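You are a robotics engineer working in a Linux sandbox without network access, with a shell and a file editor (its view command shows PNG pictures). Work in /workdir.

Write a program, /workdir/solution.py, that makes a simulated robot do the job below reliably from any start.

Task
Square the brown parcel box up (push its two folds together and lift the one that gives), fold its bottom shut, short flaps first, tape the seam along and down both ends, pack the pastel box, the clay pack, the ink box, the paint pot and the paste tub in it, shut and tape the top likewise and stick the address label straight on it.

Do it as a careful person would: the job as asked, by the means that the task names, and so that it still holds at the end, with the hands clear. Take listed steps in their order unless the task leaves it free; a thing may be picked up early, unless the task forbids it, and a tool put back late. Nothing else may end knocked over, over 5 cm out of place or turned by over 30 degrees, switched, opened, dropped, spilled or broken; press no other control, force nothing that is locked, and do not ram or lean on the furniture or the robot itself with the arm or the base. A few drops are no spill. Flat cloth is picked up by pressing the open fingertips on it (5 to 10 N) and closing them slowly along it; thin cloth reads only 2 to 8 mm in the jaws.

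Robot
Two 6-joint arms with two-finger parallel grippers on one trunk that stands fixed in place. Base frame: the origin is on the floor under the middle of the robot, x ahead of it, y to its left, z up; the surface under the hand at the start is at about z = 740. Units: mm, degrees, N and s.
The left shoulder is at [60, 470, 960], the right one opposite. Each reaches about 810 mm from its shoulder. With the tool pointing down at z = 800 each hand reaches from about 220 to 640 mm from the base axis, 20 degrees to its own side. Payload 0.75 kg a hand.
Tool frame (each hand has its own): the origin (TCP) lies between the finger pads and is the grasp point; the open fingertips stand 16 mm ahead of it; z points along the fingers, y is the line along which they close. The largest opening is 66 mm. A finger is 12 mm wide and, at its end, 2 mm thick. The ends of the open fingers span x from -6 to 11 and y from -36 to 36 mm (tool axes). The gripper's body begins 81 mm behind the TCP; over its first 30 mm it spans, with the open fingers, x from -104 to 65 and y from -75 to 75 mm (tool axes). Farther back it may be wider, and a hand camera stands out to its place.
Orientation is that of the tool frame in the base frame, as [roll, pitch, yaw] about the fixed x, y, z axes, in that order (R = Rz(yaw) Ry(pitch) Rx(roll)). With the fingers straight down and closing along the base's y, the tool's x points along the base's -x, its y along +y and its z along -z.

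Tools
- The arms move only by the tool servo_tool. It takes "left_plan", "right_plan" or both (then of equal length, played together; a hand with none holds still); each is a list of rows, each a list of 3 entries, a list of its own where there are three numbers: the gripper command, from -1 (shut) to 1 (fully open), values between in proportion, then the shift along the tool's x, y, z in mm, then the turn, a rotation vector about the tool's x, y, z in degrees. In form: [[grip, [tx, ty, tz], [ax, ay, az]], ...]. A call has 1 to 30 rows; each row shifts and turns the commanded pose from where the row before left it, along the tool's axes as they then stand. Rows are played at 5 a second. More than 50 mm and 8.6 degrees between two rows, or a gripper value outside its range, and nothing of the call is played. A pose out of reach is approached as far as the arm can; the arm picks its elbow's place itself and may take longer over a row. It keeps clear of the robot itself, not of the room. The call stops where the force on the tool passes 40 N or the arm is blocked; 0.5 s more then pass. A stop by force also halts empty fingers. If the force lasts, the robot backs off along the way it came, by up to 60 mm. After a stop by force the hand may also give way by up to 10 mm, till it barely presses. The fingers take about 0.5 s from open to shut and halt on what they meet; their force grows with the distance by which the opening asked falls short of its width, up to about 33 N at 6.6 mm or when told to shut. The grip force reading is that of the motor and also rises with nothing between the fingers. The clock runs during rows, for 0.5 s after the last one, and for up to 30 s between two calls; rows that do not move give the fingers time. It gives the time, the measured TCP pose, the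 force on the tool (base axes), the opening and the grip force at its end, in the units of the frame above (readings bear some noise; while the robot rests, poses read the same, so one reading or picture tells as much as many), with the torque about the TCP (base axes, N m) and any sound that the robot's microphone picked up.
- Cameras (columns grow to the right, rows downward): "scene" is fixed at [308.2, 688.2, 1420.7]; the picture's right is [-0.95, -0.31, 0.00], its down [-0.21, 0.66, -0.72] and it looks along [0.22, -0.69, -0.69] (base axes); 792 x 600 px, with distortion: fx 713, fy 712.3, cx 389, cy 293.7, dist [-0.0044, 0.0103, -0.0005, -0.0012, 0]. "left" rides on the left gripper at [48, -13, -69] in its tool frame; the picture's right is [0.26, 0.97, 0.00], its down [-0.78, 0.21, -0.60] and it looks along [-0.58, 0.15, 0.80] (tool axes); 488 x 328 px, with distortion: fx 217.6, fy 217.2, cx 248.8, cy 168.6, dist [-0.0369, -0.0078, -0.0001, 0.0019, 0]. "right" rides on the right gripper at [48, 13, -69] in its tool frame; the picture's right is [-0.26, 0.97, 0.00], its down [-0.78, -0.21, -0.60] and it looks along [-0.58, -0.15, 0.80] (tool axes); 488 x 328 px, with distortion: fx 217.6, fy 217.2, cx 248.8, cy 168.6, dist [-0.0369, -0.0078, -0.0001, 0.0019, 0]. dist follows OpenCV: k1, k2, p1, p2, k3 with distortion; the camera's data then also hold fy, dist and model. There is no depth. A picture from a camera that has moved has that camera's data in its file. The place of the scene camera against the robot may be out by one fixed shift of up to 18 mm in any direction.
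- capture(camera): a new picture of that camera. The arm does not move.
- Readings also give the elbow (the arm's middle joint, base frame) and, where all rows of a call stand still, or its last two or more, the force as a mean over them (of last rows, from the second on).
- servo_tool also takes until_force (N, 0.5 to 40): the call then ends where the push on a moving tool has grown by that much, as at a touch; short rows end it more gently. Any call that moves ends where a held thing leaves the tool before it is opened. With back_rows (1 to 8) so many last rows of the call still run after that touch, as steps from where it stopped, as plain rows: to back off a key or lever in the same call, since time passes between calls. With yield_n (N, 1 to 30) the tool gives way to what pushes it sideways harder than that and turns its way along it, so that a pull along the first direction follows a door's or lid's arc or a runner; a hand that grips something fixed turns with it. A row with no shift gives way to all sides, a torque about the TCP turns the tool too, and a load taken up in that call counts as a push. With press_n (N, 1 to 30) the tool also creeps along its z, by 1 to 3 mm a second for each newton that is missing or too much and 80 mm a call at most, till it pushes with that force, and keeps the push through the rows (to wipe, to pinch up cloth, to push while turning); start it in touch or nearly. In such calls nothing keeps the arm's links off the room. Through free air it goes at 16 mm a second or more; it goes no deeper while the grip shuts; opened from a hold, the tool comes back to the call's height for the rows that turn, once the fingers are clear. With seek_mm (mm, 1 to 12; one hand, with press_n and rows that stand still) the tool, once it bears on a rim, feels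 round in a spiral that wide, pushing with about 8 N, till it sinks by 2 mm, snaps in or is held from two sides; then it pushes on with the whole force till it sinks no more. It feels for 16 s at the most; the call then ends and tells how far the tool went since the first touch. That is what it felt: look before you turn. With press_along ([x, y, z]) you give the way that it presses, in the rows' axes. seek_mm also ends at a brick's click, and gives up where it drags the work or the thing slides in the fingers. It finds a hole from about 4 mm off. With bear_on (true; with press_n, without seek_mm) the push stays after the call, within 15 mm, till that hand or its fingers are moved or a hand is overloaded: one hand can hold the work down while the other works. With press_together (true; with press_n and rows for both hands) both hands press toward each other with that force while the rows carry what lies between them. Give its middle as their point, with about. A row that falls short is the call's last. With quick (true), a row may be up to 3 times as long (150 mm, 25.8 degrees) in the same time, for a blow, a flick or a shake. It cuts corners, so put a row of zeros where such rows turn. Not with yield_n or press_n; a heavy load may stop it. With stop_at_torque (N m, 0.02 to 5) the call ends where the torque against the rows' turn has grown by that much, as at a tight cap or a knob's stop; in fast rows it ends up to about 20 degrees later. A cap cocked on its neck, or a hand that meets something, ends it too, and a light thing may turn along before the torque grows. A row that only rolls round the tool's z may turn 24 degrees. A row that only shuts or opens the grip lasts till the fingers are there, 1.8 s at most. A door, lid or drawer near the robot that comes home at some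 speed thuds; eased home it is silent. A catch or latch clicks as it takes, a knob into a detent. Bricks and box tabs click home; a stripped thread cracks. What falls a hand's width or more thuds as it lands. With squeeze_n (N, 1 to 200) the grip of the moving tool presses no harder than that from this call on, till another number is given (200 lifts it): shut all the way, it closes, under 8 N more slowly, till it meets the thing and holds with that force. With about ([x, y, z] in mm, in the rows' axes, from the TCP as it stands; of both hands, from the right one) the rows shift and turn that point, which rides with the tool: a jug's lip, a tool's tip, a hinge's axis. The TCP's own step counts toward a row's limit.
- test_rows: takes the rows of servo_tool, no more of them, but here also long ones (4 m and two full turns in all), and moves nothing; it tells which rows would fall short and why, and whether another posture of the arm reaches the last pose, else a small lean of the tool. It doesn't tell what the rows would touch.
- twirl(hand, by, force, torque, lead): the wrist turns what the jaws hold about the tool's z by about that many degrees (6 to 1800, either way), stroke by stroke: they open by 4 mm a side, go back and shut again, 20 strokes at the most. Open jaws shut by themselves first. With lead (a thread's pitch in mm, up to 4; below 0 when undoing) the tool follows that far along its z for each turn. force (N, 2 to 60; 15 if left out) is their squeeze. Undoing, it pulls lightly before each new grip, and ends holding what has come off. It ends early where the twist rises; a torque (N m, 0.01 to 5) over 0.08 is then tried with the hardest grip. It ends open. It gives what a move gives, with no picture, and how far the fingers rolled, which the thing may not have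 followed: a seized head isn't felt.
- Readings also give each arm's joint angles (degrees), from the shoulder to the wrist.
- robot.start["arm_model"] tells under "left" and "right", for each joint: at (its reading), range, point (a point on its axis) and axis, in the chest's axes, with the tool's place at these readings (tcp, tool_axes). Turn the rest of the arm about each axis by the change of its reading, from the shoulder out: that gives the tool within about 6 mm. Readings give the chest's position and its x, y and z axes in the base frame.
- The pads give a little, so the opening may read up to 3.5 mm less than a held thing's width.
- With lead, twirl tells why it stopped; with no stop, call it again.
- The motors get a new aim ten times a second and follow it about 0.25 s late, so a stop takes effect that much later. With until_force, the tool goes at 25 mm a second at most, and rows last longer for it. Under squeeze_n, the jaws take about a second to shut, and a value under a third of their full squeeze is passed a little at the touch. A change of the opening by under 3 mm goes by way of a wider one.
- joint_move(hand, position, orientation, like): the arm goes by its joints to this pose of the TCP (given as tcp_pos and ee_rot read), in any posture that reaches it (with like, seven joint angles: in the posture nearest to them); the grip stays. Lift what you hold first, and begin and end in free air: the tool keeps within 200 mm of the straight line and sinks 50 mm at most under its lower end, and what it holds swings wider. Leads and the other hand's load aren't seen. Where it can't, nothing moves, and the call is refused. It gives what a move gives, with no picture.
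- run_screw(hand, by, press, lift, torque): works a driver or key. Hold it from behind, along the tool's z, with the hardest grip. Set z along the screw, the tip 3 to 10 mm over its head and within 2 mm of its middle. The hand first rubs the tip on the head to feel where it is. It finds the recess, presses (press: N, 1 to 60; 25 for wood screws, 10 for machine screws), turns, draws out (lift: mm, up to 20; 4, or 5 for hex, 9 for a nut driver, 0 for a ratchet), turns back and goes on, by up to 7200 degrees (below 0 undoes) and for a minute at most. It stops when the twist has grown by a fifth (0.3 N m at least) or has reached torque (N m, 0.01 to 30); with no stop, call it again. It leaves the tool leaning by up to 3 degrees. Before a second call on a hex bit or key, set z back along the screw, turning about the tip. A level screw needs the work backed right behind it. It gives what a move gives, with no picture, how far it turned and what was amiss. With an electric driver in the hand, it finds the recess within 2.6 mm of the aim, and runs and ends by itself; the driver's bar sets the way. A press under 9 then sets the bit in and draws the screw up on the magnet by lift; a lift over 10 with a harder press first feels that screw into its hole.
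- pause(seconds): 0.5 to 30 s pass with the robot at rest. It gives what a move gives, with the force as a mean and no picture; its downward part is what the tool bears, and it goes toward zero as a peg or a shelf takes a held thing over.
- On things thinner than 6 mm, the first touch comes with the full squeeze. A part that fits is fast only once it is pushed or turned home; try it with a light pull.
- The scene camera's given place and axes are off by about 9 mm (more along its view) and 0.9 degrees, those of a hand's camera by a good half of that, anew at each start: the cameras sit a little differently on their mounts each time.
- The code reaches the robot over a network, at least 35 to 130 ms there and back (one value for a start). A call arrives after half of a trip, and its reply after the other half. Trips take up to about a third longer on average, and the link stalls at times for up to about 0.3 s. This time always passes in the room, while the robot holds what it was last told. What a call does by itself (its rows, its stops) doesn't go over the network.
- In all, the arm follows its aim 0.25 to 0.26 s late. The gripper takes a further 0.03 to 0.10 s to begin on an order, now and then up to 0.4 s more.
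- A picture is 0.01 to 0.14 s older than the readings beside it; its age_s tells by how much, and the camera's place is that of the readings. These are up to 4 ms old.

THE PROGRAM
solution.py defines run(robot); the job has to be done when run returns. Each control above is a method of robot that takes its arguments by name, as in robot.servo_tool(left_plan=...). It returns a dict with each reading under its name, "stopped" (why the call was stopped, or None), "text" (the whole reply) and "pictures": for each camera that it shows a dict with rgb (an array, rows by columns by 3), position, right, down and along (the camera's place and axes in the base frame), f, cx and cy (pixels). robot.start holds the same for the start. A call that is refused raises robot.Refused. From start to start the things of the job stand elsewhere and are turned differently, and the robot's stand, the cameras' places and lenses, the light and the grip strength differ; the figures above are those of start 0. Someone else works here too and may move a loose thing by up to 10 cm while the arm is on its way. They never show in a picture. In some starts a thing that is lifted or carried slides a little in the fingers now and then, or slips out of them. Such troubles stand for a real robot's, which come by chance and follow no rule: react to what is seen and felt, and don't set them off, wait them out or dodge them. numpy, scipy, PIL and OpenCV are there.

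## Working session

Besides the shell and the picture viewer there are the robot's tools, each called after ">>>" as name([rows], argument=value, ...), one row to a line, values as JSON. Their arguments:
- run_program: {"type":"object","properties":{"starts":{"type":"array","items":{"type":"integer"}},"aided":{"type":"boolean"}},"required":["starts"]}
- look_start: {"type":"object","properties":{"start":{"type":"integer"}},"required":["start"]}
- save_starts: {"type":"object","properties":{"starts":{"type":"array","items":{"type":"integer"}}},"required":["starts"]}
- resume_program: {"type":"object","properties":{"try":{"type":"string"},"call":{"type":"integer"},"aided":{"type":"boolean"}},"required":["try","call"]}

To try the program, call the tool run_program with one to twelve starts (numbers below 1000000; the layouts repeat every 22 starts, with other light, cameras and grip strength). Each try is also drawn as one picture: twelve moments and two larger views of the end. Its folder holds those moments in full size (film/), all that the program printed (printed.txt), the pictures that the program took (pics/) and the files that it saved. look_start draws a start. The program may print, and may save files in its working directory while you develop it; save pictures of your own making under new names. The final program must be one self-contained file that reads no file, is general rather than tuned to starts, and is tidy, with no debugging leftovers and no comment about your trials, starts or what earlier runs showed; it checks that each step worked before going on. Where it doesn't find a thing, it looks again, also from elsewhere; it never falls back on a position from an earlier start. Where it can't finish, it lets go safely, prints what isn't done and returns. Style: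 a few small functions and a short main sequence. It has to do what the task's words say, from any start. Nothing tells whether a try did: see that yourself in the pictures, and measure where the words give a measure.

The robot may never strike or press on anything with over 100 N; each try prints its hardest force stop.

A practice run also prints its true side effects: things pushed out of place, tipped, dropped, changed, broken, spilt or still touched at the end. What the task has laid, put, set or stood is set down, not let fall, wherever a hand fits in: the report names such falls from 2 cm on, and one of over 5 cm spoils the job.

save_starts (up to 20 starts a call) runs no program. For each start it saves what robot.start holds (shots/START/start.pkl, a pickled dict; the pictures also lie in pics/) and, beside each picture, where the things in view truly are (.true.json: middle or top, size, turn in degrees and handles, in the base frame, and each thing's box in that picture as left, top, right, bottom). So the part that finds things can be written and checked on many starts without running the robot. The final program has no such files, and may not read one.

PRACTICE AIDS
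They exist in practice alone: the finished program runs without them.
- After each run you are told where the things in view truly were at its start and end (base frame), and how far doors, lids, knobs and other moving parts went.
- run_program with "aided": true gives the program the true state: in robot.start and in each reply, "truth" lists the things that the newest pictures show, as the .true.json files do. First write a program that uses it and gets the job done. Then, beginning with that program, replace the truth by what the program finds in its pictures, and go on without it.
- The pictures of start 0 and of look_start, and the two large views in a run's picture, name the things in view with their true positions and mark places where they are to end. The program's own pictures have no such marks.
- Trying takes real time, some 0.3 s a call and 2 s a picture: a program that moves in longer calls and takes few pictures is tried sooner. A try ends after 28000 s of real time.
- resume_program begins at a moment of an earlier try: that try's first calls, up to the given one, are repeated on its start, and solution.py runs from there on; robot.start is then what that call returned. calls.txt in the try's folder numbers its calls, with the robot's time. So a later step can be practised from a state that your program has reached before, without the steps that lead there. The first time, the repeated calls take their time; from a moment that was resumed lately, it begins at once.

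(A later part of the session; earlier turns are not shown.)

View /workdir/v/a.png

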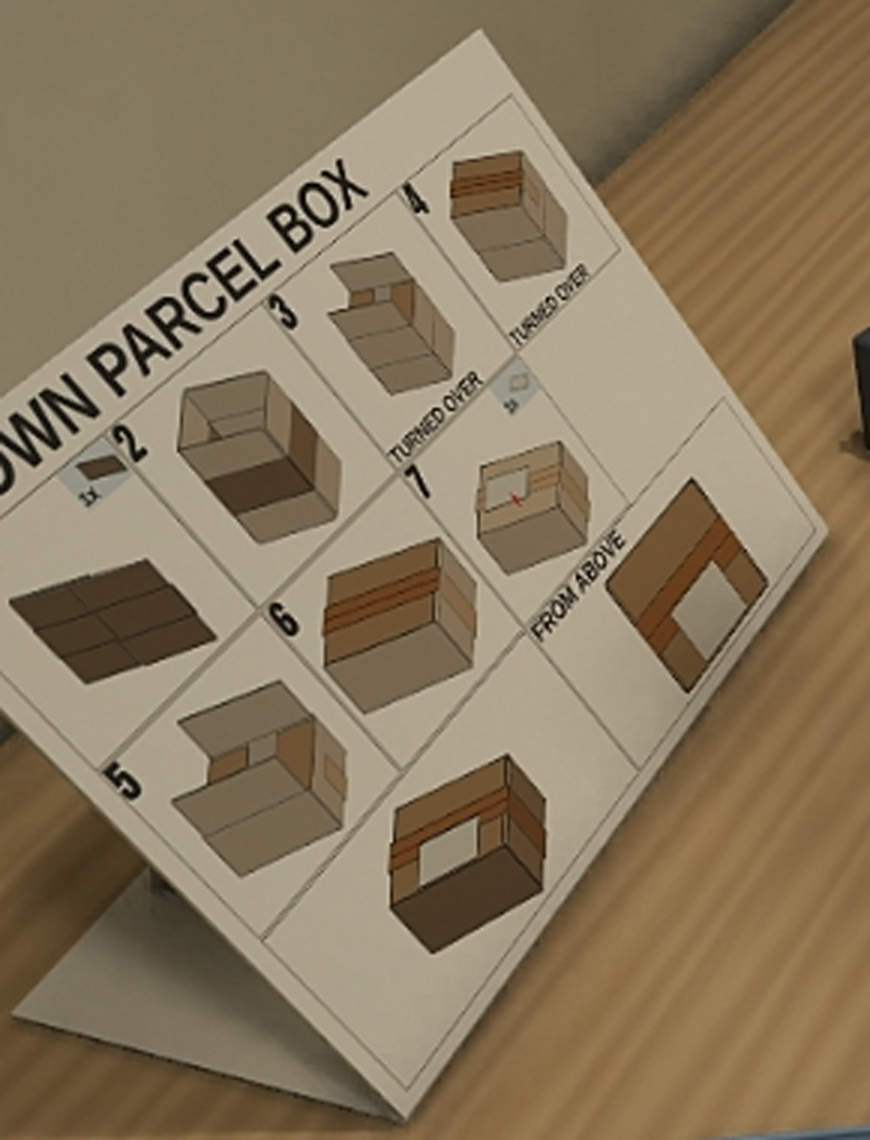

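View /workdir/v/b.png

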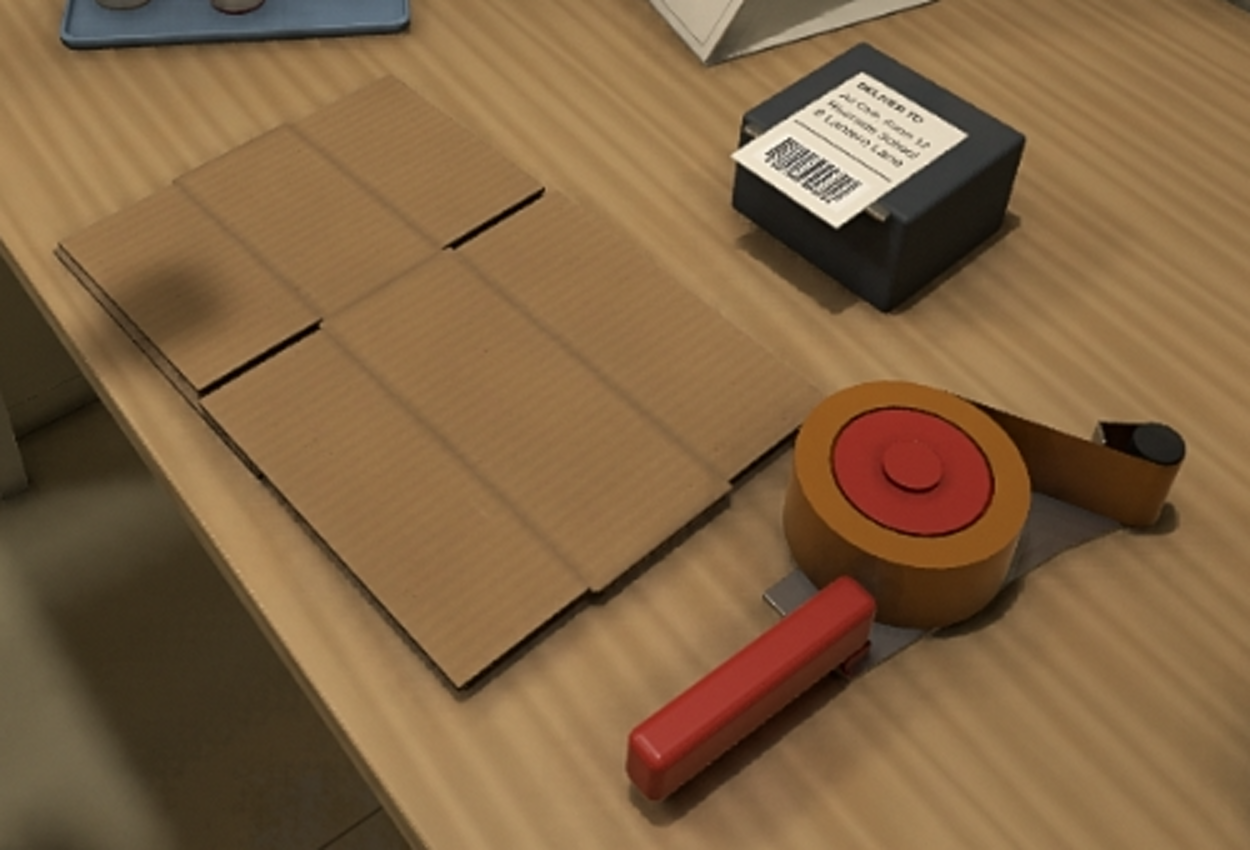

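```bash
cd /workdir; cat > kin.py <<'E'
import numpy as np, pickle
from scipy.spatial.transform import Rotation as Rot
s=pickle.load(open('/workdir/shots/0/start.pkl','rb'))
for h in('left','right'):
    m=s['arm_model'][h]
    P=np.array(m['point']);print(h,np.linalg.norm(P[3]-P[1]),np.linalg.norm(P[5]-P[3]),np.linalg.norm(np.array(m['tcp'])-P[5]))
    # zero config
    at=np.array(m['at']);ax=np.array(m['axis']);tcp=np.array(m['tcp']);R=np.array(m['tool_axes']).T
    P=P.copy();ax=ax.copy()
    for j in range(7):
        if j==2: continue
        r=Rot.from_rotvec(-np.radians(at[j])*ax[j]/np.linalg.norm(ax[j])).as_matrix()
        for k in range(j+1,7):
            P[k]=P[j]+r@(P[k]-P[j]);ax[k]=r@ax[k]
        tcp=P[j]+r@(tcp-P[j]);R=r@R
    print(P.round(1),ax.round(3),tcp.round(1),R.round(3),sep='\n')
E
python3 kin.py
cat > solution.py <<'E'
import os,sys,time
def run(robot):
    print(os.getcwd(), os.listdir('.'), sys.version)
    print([a for a in dir(robot) if not a.startswith('_')])
    print(robot.start.keys())
    t=time.time()
    r=robot.servo_tool(right_plan=[[1,[0,0,0],[0,0,0]]])
    print(time.time()-t, r.keys(), r['text'], r['pictures'].keys())
    t=time.time()
    r=robot.capture(camera='scene')
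    print(time.time()-t, r.keys(), r['text'])
    t=time.time()
    r=robot.test_rows(right_plan=[[1,[-500,0,0],[0,0,0]]])
    print(time.time()-t, r.keys(), r['text'])
    t=time.time()
    r=robot.pause(seconds=1)
    print(time.time()-t, r.keys(), r['text'])
    print(r.get('truth'))
E
```

```text
left 305.87008680157004 299.98884979278813 199.72668825172062
[[ 60.  470.  -48. ]
 [ 60.  470.   -0. ]
 [ 60.  470.   -0. ]
 [119.6 470.  300. ]
 [119.6 470.  500. ]
 [119.6 470.  600. ]
 [119.7 470.  704.8]]
[[ 0.  0. -1.]
 [ 0.  1.  0.]
 [ 0.  0.  0.]
 [ 0.  1.  0.]
 [-0. -0. -1.]
 [ 0.  1.  0.]
 [-0.  0. -1.]]
[119.6 470.  799.7]
[[ 1.     0.001 -0.001]
 [-0.001  1.    -0.   ]
 [ 0.001  0.     1.   ]]
right 305.80840407026096 300.0746240520848 199.82252125323615
[[  60.  -470.   -48.1]
 [  60.  -470.     0. ]
 [  60.  -470.     0. ]
 [ 119.5 -470.   300. ]
 [ 119.5 -470.   500. ]
 [ 119.4 -470.   600. ]
 [ 119.5 -470.   704.9]]
[[ 0.  0.  1.]
 [ 0.  1.  0.]
 [ 0.  0.  0.]
 [ 0.  1. -0.]
 [-0.  0.  1.]
 [ 0.  1. -0.]
 [-0.  0.  1.]]
[ 119.4 -470.   799.9]
[[ 1.    -0.001 -0.001]
 [ 0.001  1.     0.   ]
 [ 0.001 -0.     1.   ]]
```

>>> run_program(starts=[11], aided=true)

```text
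start 11: the program ran to its end; ended at 3 s after 4 calls; force stops 0; side effects: none; picture: runs/003_start11/film.png
truly, at the start (base frame, mm): brown parcel box middle [465.0, -25.0, 742.0], turned -90.0 degrees; pastel box middle [524.0, 411.0, 757.0], turned 19.0 degrees; brown parcel box inside top [425.0, -25.0, 823.0], turned -90.0 degrees; clay pack middle [508.0, 320.0, 760.0], turned 19.0 degrees; ink box middle [529.0, 243.0, 773.0], turned 19.0 degrees; paint pot middle [607.0, 355.0, 769.0], turned 109.0 degrees; paste tub middle [619.0, 274.0, 764.0], turned 109.0 degrees; address label middle [679.0, -180.0, 815.0], turned -90.0 degrees; brown parcel box back bottom flap middle [379.0, -185.0, 751.0], turned to 0.0 degrees (shut 90.0, open 0.0); goods tray middle [550.0, 335.0, 745.0], turned 19.0 degrees; brown parcel box front bottom flap middle [379.0, -25.0, 742.0], turned to 0.0 degrees (shut 90.0, open 0.0); brown parcel box left bottom flap middle [383.0, 5.0, 748.0], turned to 0.0 degrees (shut 90.0, open 0.0); brown parcel box right bottom flap middle [383.0, -215.0, 745.0], turned to -0.0 degrees (shut 90.0, open 0.0); brown parcel box back wall middle [465.0, -185.0, 751.0], turned to 178.0 degrees (shut 90.0, open 0.0); brown parcel box left wall middle [465.0, 5.0, 748.0], turned to 2.0 degrees (shut 90.0, open 0.0); brown parcel box right wall middle [465.0, -215.0, 745.0], turned to 2.0 degrees (shut 90.0, open 0.0)
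truly, at the end (base frame, mm): brown parcel box middle [465.0, -25.0, 742.0], turned -90.0 degrees; pastel box middle [524.0, 411.0, 757.0], turned 19.0 degrees; brown parcel box inside top [425.0, -25.0, 823.0], turned -90.0 degrees; clay pack middle [508.0, 320.0, 760.0], turned 19.0 degrees; ink box middle [529.0, 243.0, 773.0], turned 19.0 degrees; paint pot middle [607.0, 355.0, 769.0], turned 109.0 degrees; paste tub middle [619.0, 274.0, 764.0], turned 109.0 degrees; address label middle [679.0, -180.0, 815.0], turned -90.0 degrees; brown parcel box back bottom flap middle [379.0, -185.0, 751.0], turned to 0.0 degrees (shut 90.0, open 0.0); goods tray middle [550.0, 335.0, 745.0], turned 19.0 degrees; brown parcel box front bottom flap middle [379.0, -25.0, 742.0], turned to 0.0 degrees (shut 90.0, open 0.0); brown parcel box left bottom flap middle [383.0, 5.0, 748.0], turned to 0.0 degrees (shut 90.0, open 0.0); brown parcel box right bottom flap middle [383.0, -215.0, 745.0], turned to -0.0 degrees (shut 90.0, open 0.0); brown parcel box back wall middle [465.0, -185.0, 751.0], turned to 178.0 degrees (shut 90.0, open 0.0); brown parcel box left wall middle [465.0, 5.0, 748.0], turned to 2.0 degrees (shut 90.0, open 0.0); brown parcel box right wall middle [465.0, -215.0, 745.0], turned to 2.0 degrees (shut 90.0, open 0.0)
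truly, parts that move: brown parcel box back bottom flap turns from 90 (shut) to 0 (open) degrees: 0 at the start, 0 to 0 on the way, 0 at the end; brown parcel box front bottom flap turns from 90 (shut) to 0 (open) degrees: 0 at the start, 0 to 0 on the way, 0 at the end; brown parcel box left bottom flap turns from 90 (shut) to 0 (open) degrees: 0 at the start, 0 to 0 on the way, 0 at the end; brown parcel box right bottom flap turns from 90 (shut) to 0 (open) degrees: -0 at the start, -0 to -0 on the way, -0 at the end; brown parcel box back wall turns from 90 (shut) to 0 (open) degrees: 178 at the start, 178 to 178 on the way, 178 at the end; brown parcel box left wall turns from 90 (shut) to 0 (open) degrees: 2 at the start, 2 to 2 on the way, 2 at the end; brown parcel box right wall turns from 90 (shut) to 0 (open) degrees: 2 at the start, 2 to 2 on the way, 2 at the end
2.0, 22.0], 'yaw': 19.0, 'tilt': 0, 'foot_top_z': [746.0, 768.0]}, {'name': 'brown parcel box inside', 'top': [425.0, -25.0, 823.0], 'size': [208.0, 148.0], 'yaw': -90.0}, {'name': 'clay pack', 'centre': [508.0, 320.0, 760.0], 'size': [85.0, 40.0, 28.0], 'yaw': 19.0, 'tilt': 0, 'foot_top_z': [746.0, 774.0]}, {'name': 'ink box', 'centre': [529.0, 243.0, 773.0], 'size': [42.0, 42.0, 55.0], 'yaw': 19.0, 'tilt': 0, 'foot_top_z': [746.0, 801.0]}, {'name': 'paint pot', 'centre': [607.0, 355.0, 769.0], 'size': [40.0, 40.0, 46.0], 'yaw': 109.0, 'tilt': 0, 'foot_top_z': [746.0, 792.0]}, {'name': 'paste tub', 'centre': [619.0, 274.0, 764.0], 'size': [46.0, 46.0, 36.0], 'yaw': 109.0, 'tilt': 0, 'foot_top_z': [746.0, 782.0]}, {'name': 'address label', 'centre': [679.0, -180.0, 815.0], 'size': [76.0, 114.0, 0.0], 'yaw': -90.0, 'tilt': 0, 'foot_top_z': [814.0, 816.0]}, {'name': 'brown parcel box back bottom flap',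 'centre': [379.0, -185.0, 751.0], 'handles': [[346.0, -221.0, 751.0]], 'moves': 'turns', 'axis': [0.0, -1.0, 0.0], 'pivot': [419.0, -185.0, 751.0], 'now': 0.0, 'shut_open': [90.0, 0.0]}, {'name': 'goods tray', 'centre': [550.0, 335.0, 745.0], 'size': [210.0, 240.0, 11.0], 'yaw': 19.0, 'tilt': 0, 'foot_top_z': [740.0, 751.0]}, {'name': 'brown parcel box front bottom flap', 'centre': [379.0, -25.0, 742.0], 'handles': [[346.0, 11.0, 742.0]], 'moves': 'turns', 'axis': [0.0, 1.0, 0.0], 'pivot': [419.0, -25.0, 742.0], 'now': 0.0, 'shut_open': [90.0, 0.0]}, {'name': 'brown parcel box left bottom flap', 'centre': [383.0, 5.0, 748.0], 'handles': [[350.0, -21.0, 749.0]], 'moves': 'turns', 'axis': [0.0, -1.0, 0.03], 'pivot': [423.0, 5.0, 748.0], 'now': 0.0, 'shut_open': [90.0, 0.0]}, {'name': 'brown parcel box right bottom flap', 'centre': [383.0, -215.0, 745.0], 'handles': [[350.0, -189.0, 744.0]], 'moves': 'turns', 'axis': [0.0, 1.0, -0.03], 'pivot': [423.0, -215.0, 745.0], 'now': -0.0, 'shut_open': [90.0, 0.0]}, {'name': 'brown parcel box back wall', 'centre': [465.0, -185.0, 751.0], 'moves': 'turns', 'axis': [-1.0, 0.0, 0.0], 'pivot': [465.0, -295.0, 749.0], 'now': 178.0, 'shut_open': [90.0, 0.0]}, {'name': 'brown parcel box left wall', 'centre': [465.0, 5.0, 748.0], 'moves': 'turns', 'axis': [-1.0, 0.0, 0.0], 'pivot': [465.0, -75.0, 749.0], 'now': 2.0, 'shut_open': [90.0, 0.0]}, {'name': 'brown parcel box right wall', 'centre': [465.0, -215.0, 745.0], 'moves': 'turns', 'axis': [-1.0, 0.0, 0.0], 'pivot': [465.0, -135.0, 743.0], 'now': 2.0, 'shut_open': [90.0, 0.0]}]
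```

```bash
cd /workdir; ls -R runs | head -50; head -c 3500 runs/003_start11/printed.txt; cat runs/003_start11/calls.txt
```

```text
runs:
003_start11

runs/003_start11:
calls.txt
film
film.png
pics
printed.txt
solution.py

runs/003_start11/film:
00_0s.png
01_0s.png
02_0s.png
03_1s.png
04_1s.png
05_1s.png
06_1s.png
07_1s.png
08_1s.png
09_3s.png
10_3s.png
11_3s.png

runs/003_start11/pics:
000_left.json
000_left.png
000_right.json
000_right.png
000_scene.json
000_scene.png
002_scene.json
002_scene.png
/workdir/runs/003_start11 ['.link', 'solution.py', 'printed.txt', 'pics'] 3.13.15 (main, Aug  5 2026, 12:25:43) [GCC 15.3.0]
['Refused', 'start']
dict_keys(['stopped', 'text', 'clock', 'left_tcp_pos', 'left_ee_rot', 'left_contact_force', 'left_wrist_torque', 'left_width', 'left_finger_force', 'left_joint angles', 'left_elbow', 'right_tcp_pos', 'right_ee_rot', 'right_contact_force', 'right_wrist_torque', 'right_width', 'right_finger_force', 'right_joint angles', 'right_elbow', 'chest position', 'chest axes', 'truth', 'pictures', 'arm_model'])
0.5466959476470947 dict_keys(['stopped', 'text', 'clock', 'left_tcp_pos', 'left_ee_rot', 'left_contact_force', 'left_mean force', 'left_wrist_torque', 'left_width', 'left_finger_force', 'left_joint angles', 'left_elbow', 'right_tcp_pos', 'right_ee_rot', 'right_contact_force', 'right_mean force', 'right_wrist_torque', 'right_width', 'right_finger_force', 'right_joint angles', 'right_elbow', "right joints allow a turn about the tool's z of", 'chest position', 'chest axes', 'truth', 'pictures']) clock: 0.8
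left_tcp_pos: [416.1, 245.8, 989.9]
left_ee_rot: [179.6, -0.8, 179.8]
left_contact_force: [-0.7, 0.2, 0.9]
left_mean force: [-0.66, 0.36, -0.31]
left_wrist_torque: [0.02, -0.01, 0.03]
left_width: 66.2
left_finger_force: 0.0
left_joint angles: [32.1, 13.5, 0.0, 85.7, 0.1, 81.8, 31.9]
left_elbow: [167.1, 402.8, 1237.9]
right_tcp_pos: [338.6, -97.9, 1029.9]
right_ee_rot: [-179.3, -0.5, -179.7]
right_contact_force: [-1.0, -2.1, -2.0]
right_mean force: [-1.87, -2.39, -1.45]
right_wrist_torque: [0.11, -0.03, 0.02]
right_width: 65.9
right_finger_force: 0.1
right_joint angles: [53.2, 22.2, 0.0, 65.1, 0.0, 93.7, 52.9]
right_elbow: [162.7, -335.8, 1215.7]
right joints allow a turn about the tool's z of: [120.0, -220.0]
chest position: [-0.0, -0.1, 959.9]
chest axes: [[1.0, 0.0, 0.0], [0.0, 1.0, 0.0], [0.0, 0.0, 1.0]] dict_keys([])
1.177241563796997 dict_keys(['stopped', 'text', 'taken', 'truth', 'pictures']) taken
0.19737720489501953 dict_keys(['stopped', 'text', 'right hand would fall short', 'truth', 'pictures']) right hand would fall short: row 1 (row 1: the arm is stretched; short by 390.0 mm and 0.0 degrees; no clear posture reaches the last pose from here)
1.0261445045471191 dict_keys(['stopped', 'text', 'clock', 'left_tcp_pos', 'left_ee_rot', 'left_contact_force', 'left_mean force', 'left_wrist_torque', 'left_width', 'left_finger_force', 'left_joint angles', 'left_elbow', 'right_tcp_pos', 'right_ee_rot', 'right_contact_force', 'right_mean force', 'right_wrist_torque', 'right_width', 'right_finger_force', 'right_joint angles', 'right_elbow', 'chest position', 'chest axes', 'truth', 'pictures']) clock: 2.5
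left_tcp_pos: [416.1, 245.7, 989.9]
left_ee_rot: [179.6, -0.8, 179.8]
left_contact_force: [-1.1, 0.7, 0.3]
left_mean force: [-0.84, 0.6, -0.16]
left_wrist_torque: [0.04, -0.05, 0.0]
left_width: 66.2
left_finger_force: 0.0
left_joint angles: [32.1, 13.5, 0.0, 85.7, 0.1, 81.8, 31.9]
left_elbow: [167.1, 402.8, 1237.9]
right_tcp_pos: [338.6, -97.8, 1030.0]
right_ee_rot: [-179.3, -0.5, -179.7]
right_contact_force: [-2.5, -1.9, -1.6]
right_mean force: [-1.65, -2.56, -1.73]
right_wrist_torque: [0.13, -0.06, 0.02]
right_width: 65.9
right_finger_force: 0.0
right_joint angles: [53.2, 22.2, 0.0, 65.0, 0.0, 93.7, 52.9]
right_elbow: [162.7, -335.8, 1215.7]
chest position: [-0.0, -0.1, 959.9]
chest axes: [[1.0, 0.0, 0.0], [0.0, 1.0, 0.0], [0.0, 0.0, 1.0]]
[{'name': 'brown parcel box', 'centre': [465.0, -25.0, 742.0],1 0.8 s servo_tool
2 0.8 s capture
3 0.9 s test_rows
4 2.5 s pause
```

```bash
cd /workdir; cat > lib0.py <<'E'
import numpy as np, cv2, math
from scipy.spatial.transform import Rotation as Rot, Slerp
np.set_printoptions(precision=1,suppress=True,linewidth=160)
def rv(v): return Rot.from_rotvec(np.radians(v)).as_matrix()
def Rz(a): return rv([0,0,a])
def Ry(a): return rv([0,a,0])
def Rx(a): return rv([a,0,0])
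def logd(R): return np.degrees(Rot.from_matrix(R).as_rotvec())
DOWN=np.diag([-1.,1,-1])
def pose(r,h): return np.array(r[h+'_tcp_pos'],float),Rot.from_euler('xyz',r[h+'_ee_rot'],degrees=True).as_matrix()
def rows(p,R,way,step=45,turn=8):
    out=[]
    for q,S,g in way:
        q=np.array(q,float)
        a=logd(R.T@S)
        n=max(1,math.ceil(max(np.linalg.norm(q-p)/step,np.linalg.norm(a)/turn)))
        d=(q-p)/n
        for i in range(n):
            out.append([g,(R.T@d).tolist(),(a/n).tolist()])
            R=R@rv(a/n)
        p=q
    return out
E
cat > solution.py <<'E'
import sys,time; sys.path.insert(0,'/workdir')
from lib0 import *
def run(robot):
    r=robot.start
    def show(t,r,h='right',tg=None):
        p,R=pose(r,h)
        print(t,round(r['clock'],1),p,np.array(r[h+'_ee_rot']),r[h+'_contact_force'],r['stopped'], '' if tg is None else ('err',p-tg[0],logd(R@tg[1].T)))
    show('start',r)
    p,R=pose(r,'right')
    tg=(np.array([480,-400,950.]),DOWN)
    r=robot.servo_tool(right_plan=rows(p,R,[(*tg,1)])); show('move',r,tg=tg)
    for i in range(3):
        r=robot.servo_tool(right_plan=[[1,[0,0,0],[0,0,0]]]); show('zero',r,tg=tg)
    robot.capture(camera='right')
    for i in range(3):
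        r=robot.servo_tool(right_plan=[[1,[0,0,10],[0,0,0]]]); show('down10',r,tg=tg)
    for i in range(3):
        r=robot.servo_tool(right_plan=[[1,[0,0,-10],[0,0,0]]]); show('up10',r,tg=tg)
    for i in range(4):
        r=robot.servo_tool(right_plan=[[1,[0,2,0],[0,0,0]]]); show('y2',r,tg=tg)
    for q,S in [([480,-400,880],DOWN),([560,-400,860],DOWN),([560,-400,860],Ry(30)@DOWN),([540,-470,830],Rz(70)@DOWN),([560,-300,830],Rz(-70)@DOWN),([400,-400,850],DOWN),([560,-200,900],Ry(-10)@DOWN),([560,-50,1000],Rz(30)@Ry(-40)@DOWN)]:
        p,R=pose(r,'right'); tg=(np.array(q,float),S)
        r=robot.servo_tool(right_plan=rows(p,R,[(*tg,1)])); show('move',r,tg=tg)
        robot.capture(camera='right')
    robot.capture(camera='scene')
E
```

```text
(no output)
```

>>> run_program(starts=[11])

```text
start 11: the program ran to its end; ended at 29 s after 32 calls; force stops 0; side effects: none; picture: runs/004_start11/film.png
truly, at the start (base frame, mm): brown parcel box middle [465.0, -25.0, 742.0], turned -90.0 degrees; pastel box middle [524.0, 411.0, 757.0], turned 19.0 degrees; brown parcel box inside top [425.0, -25.0, 823.0], turned -90.0 degrees; clay pack middle [508.0, 320.0, 760.0], turned 19.0 degrees; ink box middle [529.0, 243.0, 773.0], turned 19.0 degrees; paint pot middle [607.0, 355.0, 769.0], turned 109.0 degrees; paste tub middle [619.0, 274.0, 764.0], turned 109.0 degrees; address label middle [679.0, -180.0, 815.0], turned -90.0 degrees; brown parcel box back bottom flap middle [379.0, -185.0, 751.0], turned to 0.0 degrees (shut 90.0, open 0.0); goods tray middle [550.0, 335.0, 745.0], turned 19.0 degrees; brown parcel box front bottom flap middle [379.0, -25.0, 742.0], turned to 0.0 degrees (shut 90.0, open 0.0); brown parcel box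 left bottom flap middle [383.0, 5.0, 748.0], turned to 0.0 degrees (shut 90.0, open 0.0); brown parcel box right bottom flap middle [383.0, -215.0, 745.0], turned to -0.0 degrees (shut 90.0, open 0.0); brown parcel box back wall middle [465.0, -185.0, 751.0], turned to 178.0 degrees (shut 90.0, open 0.0); brown parcel box left wall middle [465.0, 5.0, 748.0], turned to 2.0 degrees (shut 90.0, open 0.0); brown parcel box right wall middle [465.0, -215.0, 745.0], turned to 2.0 degrees (shut 90.0, open 0.0)
truly, at the end (base frame, mm): brown parcel box middle [465.0, -25.0, 742.0], turned -90.0 degrees; pastel box middle [524.0, 411.0, 757.0], turned 19.0 degrees; brown parcel box inside top [425.0, -25.0, 823.0], turned -90.0 degrees; clay pack middle [508.0, 320.0, 760.0], turned 19.0 degrees; ink box middle [529.0, 243.0, 773.0], turned 19.0 degrees; paint pot middle [607.0, 355.0, 769.0], turned 109.0 degrees; paste tub middle [619.0, 274.0, 764.0], turned 109.0 degrees; address label middle [679.0, -180.0, 815.0], turned -90.0 degrees; brown parcel box left top flap middle [547.0, 5.0, 748.0], turned to 0.0 degrees (shut 90.0, open 0.0); brown parcel box front top flap middle [551.0, -25.0, 742.0], turned to 0.0 degrees (shut 90.0, open 0.0); brown parcel box left wall middle [465.0, 5.0, 748.0], turned to 2.0 degrees (shut 90.0, open 0.0); brown parcel box back top flap middle [551.0, -185.0, 751.0], turned to 0.0 degrees (shut 90.0, open 0.0); label feeder middle [705.0, -180.0, 777.0], turned -90.0 degrees; brown parcel box back wall middle [465.0, -185.0, 751.0], turned to 178.0 degrees (shut 90.0, open 0.0); goods tray middle [550.0, 335.0, 745.0], turned 19.0 degrees; brown parcel box right top flap middle [547.0, -215.0, 745.0], turned to -0.0 degrees (shut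 90.0, open 0.0)
truly, parts that move: brown parcel box back bottom flap turns from 90 (shut) to 0 (open) degrees: 0 at the start, 0 to 0 on the way, 0 at the end; brown parcel box front bottom flap turns from 90 (shut) to 0 (open) degrees: 0 at the start, 0 to 0 on the way, 0 at the end; brown parcel box left bottom flap turns from 90 (shut) to 0 (open) degrees: 0 at the start, 0 to 0 on the way, 0 at the end; brown parcel box right bottom flap turns from 90 (shut) to 0 (open) degrees: -0 at the start, -0 to -0 on the way, -0 at the end; brown parcel box back wall turns from 90 (shut) to 0 (open) degrees: 178 at the start, 178 to 178 on the way, 178 at the end; brown parcel box left wall turns from 90 (shut) to 0 (open) degrees: 2 at the start, 2 to 2 on the way, 2 at the end; brown parcel box right wall turns from 90 (shut) to 0 (open) degrees: 2 at the start, 2 to 2 on the way, 2 at the end; brown parcel box right top flap turns from 90 (shut) to 0 (open) degrees: -0 at the start, -0 to -0 on the way, -0 at the end
 [ 478.7 -402.1  943.7] [179.1   0.  179.7] [0.4, -0.3, 0.7] None ('err', array([-1.3, -2.1, -6.3]), array([ 0.9, -0. , -0.3]))
down10 6.2 [ 478.6 -401.2  934. ] [179.1   0.1 179.8] [0.5, 0.1, 1.8] None ('err', array([ -1.4,  -1.2, -16. ]), array([ 0.9, -0.1, -0.2]))
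down10 6.9 [ 479.6 -400.6  924.3] [179.1   0.1 179.8] [-0.1, -0.6, 2.2] None ('err', array([ -0.4,  -0.6, -25.7]), array([ 0.9, -0.1, -0.2]))
up10 7.7 [ 477.1 -400.8  925.4] [179.2  -0.7 179.9] [-2.6, -0.8, -1.2] None ('err', array([ -2.9,  -0.8, -24.6]), array([ 0.8,  0.7, -0.1]))
up10 8.5 [ 477.2 -401.1  931.1] [179.3  -1.3 179.9] [-1.2, -0.4, -1.7] None ('err', array([ -2.8,  -1.1, -18.9]), array([ 0.7,  1.3, -0.1]))
up10 9.2 [ 476.3 -401.   938. ] [179.4  -1.6 179.9] [0.2, 0.3, -3.5] None ('err', array([ -3.7,  -1. , -12. ]), array([ 0.6,  1.6, -0.1]))
y2 10.0 [ 476.8 -399.1  939.2] [179.4  -1.5 179.9] [0.8, -0.7, -2.3] None ('err', array([ -3.2,   0.9, -10.8]), array([ 0.6,  1.5, -0.1]))
y2 10.8 [ 477.  -397.2  940.2] [179.3  -1.4 179.9] [0.8, 0.2, -3.1] None ('err', array([-3. ,  2.8, -9.8]), array([ 0.7,  1.4, -0.1]))
y2 11.5 [ 477.3 -395.5  941.2] [179.3  -1.3 179.9] [-0.7, -0.1, -2.4] None ('err', array([-2.7,  4.5, -8.8]), array([ 0.7,  1.3, -0.1]))
y2 12.3 [ 477.3 -393.4  941.2] [179.3  -1.3 179.9] [-0.7, -0.8, -2.0] None ('err', array([-2.7,  6.6, -8.8]), array([ 0.7,  1.3, -0.1]))
move 13.3 [ 485.1 -396.9  893.7] [179.8   1.3 179.8] [0.6, 0.2, 1.9] None ('err', array([ 5.1,  3.1, 13.7]), array([ 0.2, -1.3, -0.2]))
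move 14.3 [ 555.8 -400.3  853.1] [-180.    -0.1 -180. ] [-5.7, -0.6, 0.2] None ('err', array([-4.2, -0.3, -6.9]), array([-0. ,  0.1,  0. ]))
move 15.9 [ 565.6 -397.3  870. ] [ 179.9  -26.2 -179.5] [-9.6, -1.4, 3.3] None ('err', array([ 5.6,  2.7, 10. ]), array([ 0.1, -3.8,  0.5]))
move 18.5 [ 533.  -471.9  812.5] [ 177.6   -1.4 -110.5] [6.7, -0.1, -1.2] None ('err', array([ -7. ,  -1.9, -17.5]), array([-0.5,  2.7, -0.5]))
move 22.7 [ 559.4 -301.7  840. ] [178.8   0.3 110.4] [-6.0, -3.2, 0.1] None ('err', array([-0.6, -1.7, 10. ]), array([ 0.1, -1.2,  0.4]))
move 25.2 [ 401.4 -397.4  847.4] [-179.8   -0.8  179.5] [4.1, 1.2, -2.1] None ('err', array([ 1.4,  2.6, -2.6]), array([-0.2,  0.8, -0.5]))
move 27.0 [ 553.7 -201.8  904.7] [ 180.    10.5 -179.5] [-5.9, -3.5, -0.9] None ('err', array([-6.3, -1.8,  4.7]), array([ 0. , -0.5,  0.5]))
move 28.9 [562.8 -49.6 992.5] [-179.5   39.1 -150.1] [-0.8, -1.0, -0.3] None ('err', array([ 2.8,  0.4, -7.5]), array([-0.8,  0.6, -0.4]))
```

```bash
cd /workdir; head -5 runs/004_start11/printed.txt; cat > mont.py <<'E'
import sys,cv2,numpy as np,glob,os
# mont.py out cols scale files...
out,cols,sc=sys.argv[1],int(sys.argv[2]),float(sys.argv[3])
ims=[]
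for f in sys.argv[4:]:
    crop=None
    if ':' in f: f,c=f.split(':'); crop=[int(x) for x in c.split(',')]
    im=cv2.imread(f)
    if crop: im=im[crop[1]:crop[3],crop[0]:crop[2]]
    im=cv2.resize(im,None,fx=sc,fy=sc,interpolation=cv2.INTER_CUBIC if sc>1 else cv2.INTER_AREA)
    cv2.putText(im,os.path.basename(f)[:-4],(4,14),0,0.5,(0,255,255),1)
    ims.append(im)
H=max(i.shape[0] for i in ims);W=max(i.shape[1] for i in ims)
rows=-(-len(ims)//cols)
M=np.zeros((rows*H,cols*W,3),np.uint8)
for k,i in enumerate(ims): M[k//cols*H:k//cols*H+i.shape[0],k%cols*W:k%cols*W+i.shape[1]]=i
cv2.imwrite(out,M)
E
ls runs/004_start11/pics/*.png; python3 mont.py v/a.png 3 1 $(ls runs/004_start11/pics/*_right.png | tail -9)
```

```text
start 0.0 [ 338.6  -97.9 1029.8] [-179.3   -0.5 -179.7] [-0.3, -0.8, 0.1] None 
move 2.2 [ 474.7 -403.   950.2] [179.3  -0.7 179.7] [-5.2, -1.5, -0.6] None ('err', array([-5.3, -3. ,  0.2]), array([ 0.7,  0.7, -0.3]))
zero 3.0 [ 475.  -402.6  950.3] [179.2  -0.7 179.7] [-4.1, -0.7, 0.3] None ('err', array([-5. , -2.6,  0.3]), array([ 0.8,  0.7, -0.3]))
zero 3.8 [ 475.2 -402.6  950.3] [179.2  -0.7 179.7] [-4.9, -0.6, -0.3] None ('err', array([-4.8, -2.6,  0.3]), array([ 0.8,  0.7, -0.3]))
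zero 4.5 [ 475.  -402.8  950.4] [179.2  -0.6 179.7] [-4.3, 0.0, -0.7] None ('err', array([-5. , -2.8,  0.4]), array([ 0.8,  0.6, -0.3]))
runs/004_start11/pics/000_left.png
runs/004_start11/pics/000_right.png
runs/004_start11/pics/000_scene.png
runs/004_start11/pics/005_right.png
runs/004_start11/pics/019_right.png
runs/004_start11/pics/021_right.png
runs/004_start11/pics/024_right.png
runs/004_start11/pics/026_right.png
runs/004_start11/pics/029_right.png
runs/004_start11/pics/031_right.png
runs/004_start11/pics/033_right.png
runs/004_start11/pics/036_right.png
runs/004_start11/pics/037_scene.png
```

View /workdir/v/a.png

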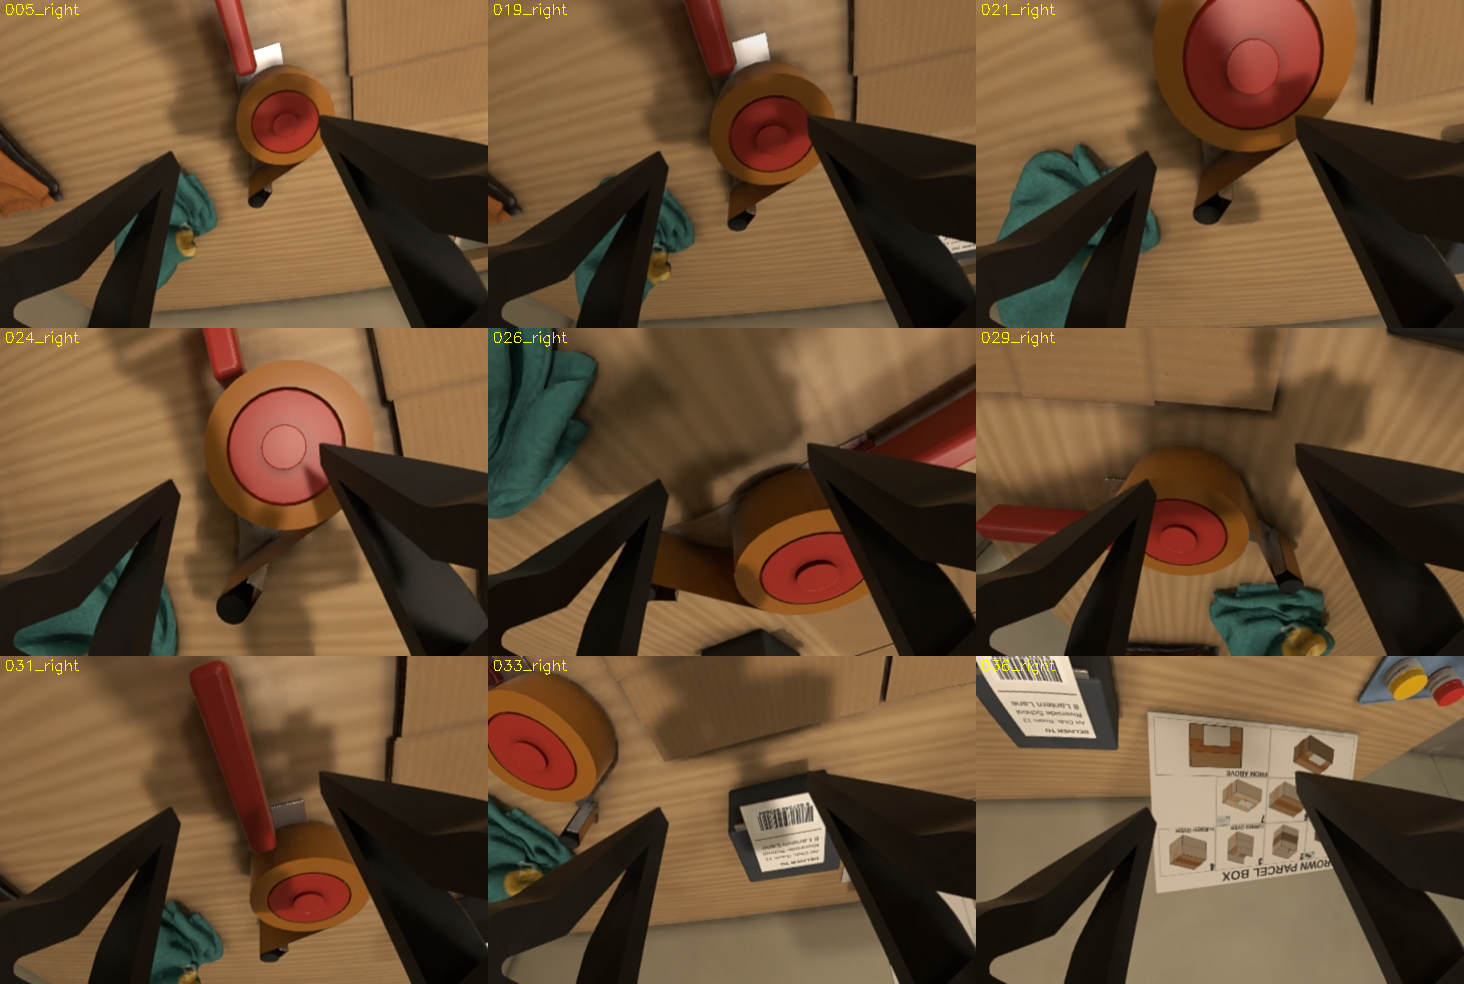

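```bash
cd /workdir; P=runs/004_start11/pics; python3 mont.py v/a.png 3 4 $P/024_right.png:190,190,310,310 $P/021_right.png:190,120,310,240 $P/029_right.png:230,160,350,280 $P/033_right.png:30,100,150,220 $P/031_right.png:220,110,340,230 $P/037_scene.png:480,420,600,540; python3 mont.py v/b.png 1 1 $P/037_scene.png
```

```text
(no output)
```

View /workdir/v/a.png

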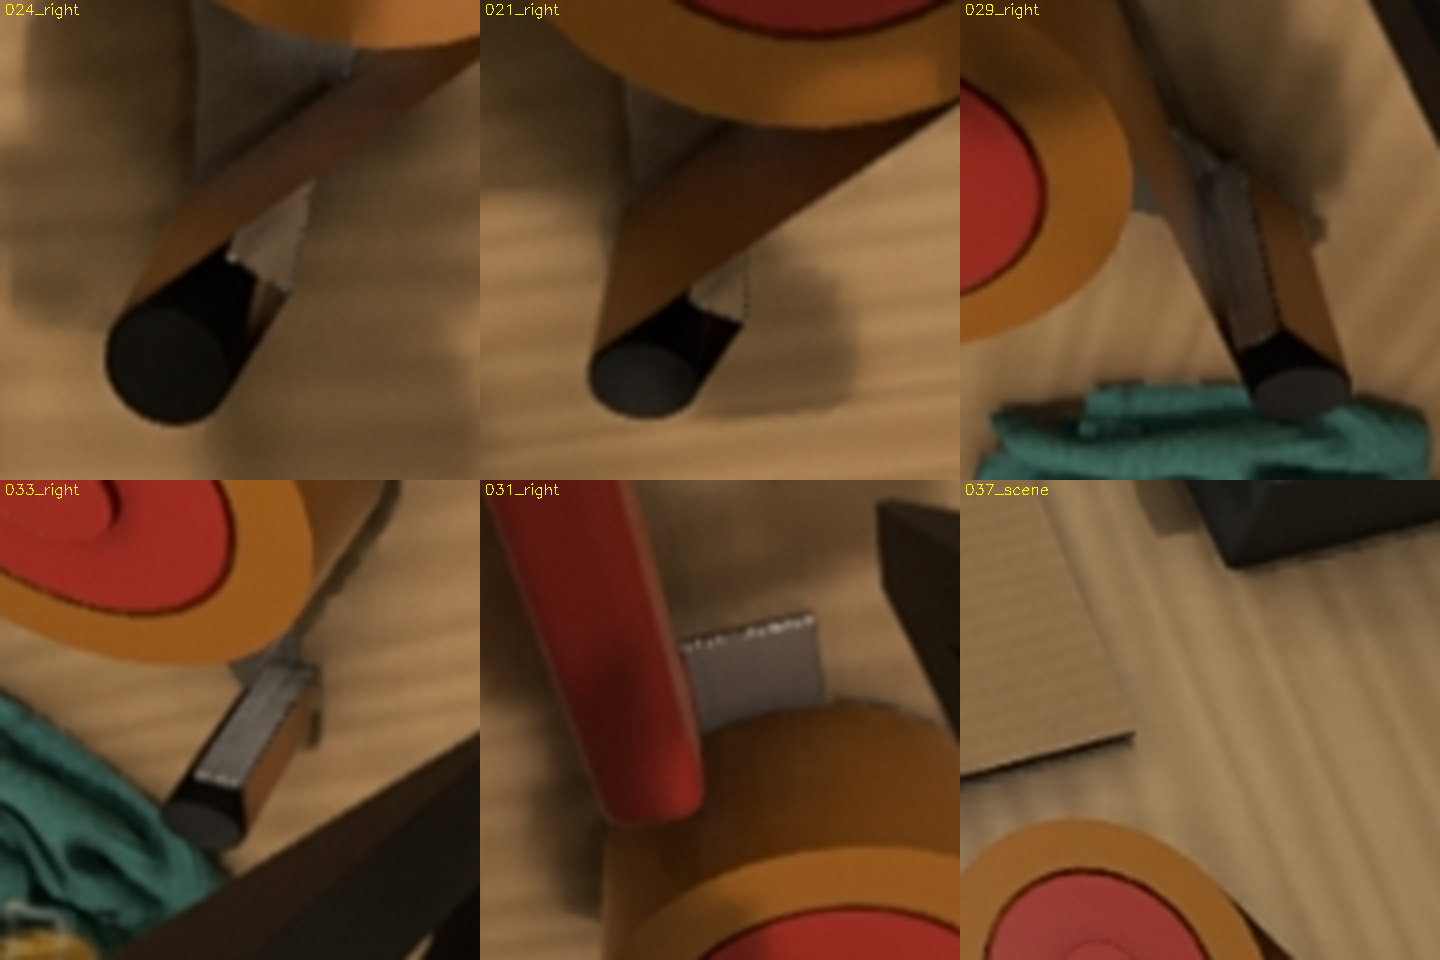

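```bash
cd /workdir; cat > cam.py <<'E'
import numpy as np, cv2, json
def load(f):
    f=f[:-4] if f.endswith('.png') else f
    c=json.load(open(f+'.json'))
    c={k:(np.array(v,float) if isinstance(v,list) else v) for k,v in c.items()}
    c['rgb']=cv2.imread(f+'.png')[:,:,::-1].copy()
    return c
def axes(c): return np.array([c['right'],c['down'],c['along']],float)
def proj(c,P):
    q=(np.asarray(P,float)-c['position'])@axes(c).T
    z=np.maximum(q[...,2],1e-3)
    x,y=q[...,0]/z,q[...,1]/z
    k1,k2,p1,p2,k3=c['dist'];r2=np.minimum(x*x+y*y,3.0);d=1+k1*r2+k2*r2*r2+k3*r2**3
    return np.stack([c['f']*(x*d+2*p1*x*y+p2*(r2+2*x*x))+c['cx'],c['fy']*(y*d+p1*(r2+2*y*y)+2*p2*x*y)+c['cy']],-1)
def ray(c,uv):
    uv=np.asarray(uv,float)
    K=np.array([[c['f'],0,c['cx']],[0,c['fy'],c['cy']],[0,0,1]])
    n=cv2.undistortPoints(uv.reshape(-1,1,2),K,np.array(c['dist'],float)).reshape(-1,2)
    d=np.c_[n,np.ones(len(n))]@axes(c)
    return (d/np.linalg.norm(d,axis=1,keepdims=True)).reshape(uv.shape[:-1]+(3,))
def onz(c,uv,z):
    d=ray(c,uv); return c['position']+d*((z-c['position'][2])/d[...,2:])
def top(c,z,x0,x1,y0,y1,s=2,grid=50):
    # rows: x decreasing, cols: y decreasing
    X,Y=np.meshgrid(np.arange(x1,x0,-1/s),np.arange(y1,y0,-1/s),indexing='ij')
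    uv=proj(c,np.stack([X,Y,np.full_like(X,z)],-1)).astype(np.float32)
    im=cv2.remap(c['rgb'][:,:,::-1],uv[...,0],uv[...,1],cv2.INTER_CUBIC).copy()
    if grid:
        ov=im.copy()
        for x in range(int(np.ceil(x0/grid)*grid),int(x1),grid):
            r=int((x1-x)*s);cv2.line(ov,(0,r),(im.shape[1],r),(255,255,0),1);cv2.putText(im,str(x),(0,r-2),0,.4,(0,255,255));cv2.putText(ov,str(x),(0,r-2),0,.4,(0,255,255))
        for y in range(int(np.ceil(y0/grid)*grid),int(y1),grid):
            r=int((y1-y)*s);cv2.line(ov,(r,0),(r,im.shape[0]),(255,255,0),1);cv2.putText(im,str(y),(r+2,10),0,.4,(0,255,255));cv2.putText(ov,str(y),(r+2,10),0,.4,(0,255,255))
        im=cv2.addWeighted(im,.7,ov,.3,0)
    return im
E
python3 -c "
from cam import *
c=load('runs/004_start11/pics/037_scene');d=load('runs/004_start11/pics/024_right');e=load('runs/004_start11/pics/031_right')
ims=[top(c,742,300,680,-460,-280,2.2,20),top(c,794,300,680,-460,-280,2.2,20),top(d,794,300,680,-460,-280,2.2,20),top(e,780,300,680,-460,-280,2.2,20)]
cv2.imwrite('v/a.png',np.hstack(ims))
"
```

```text
(no output)
```

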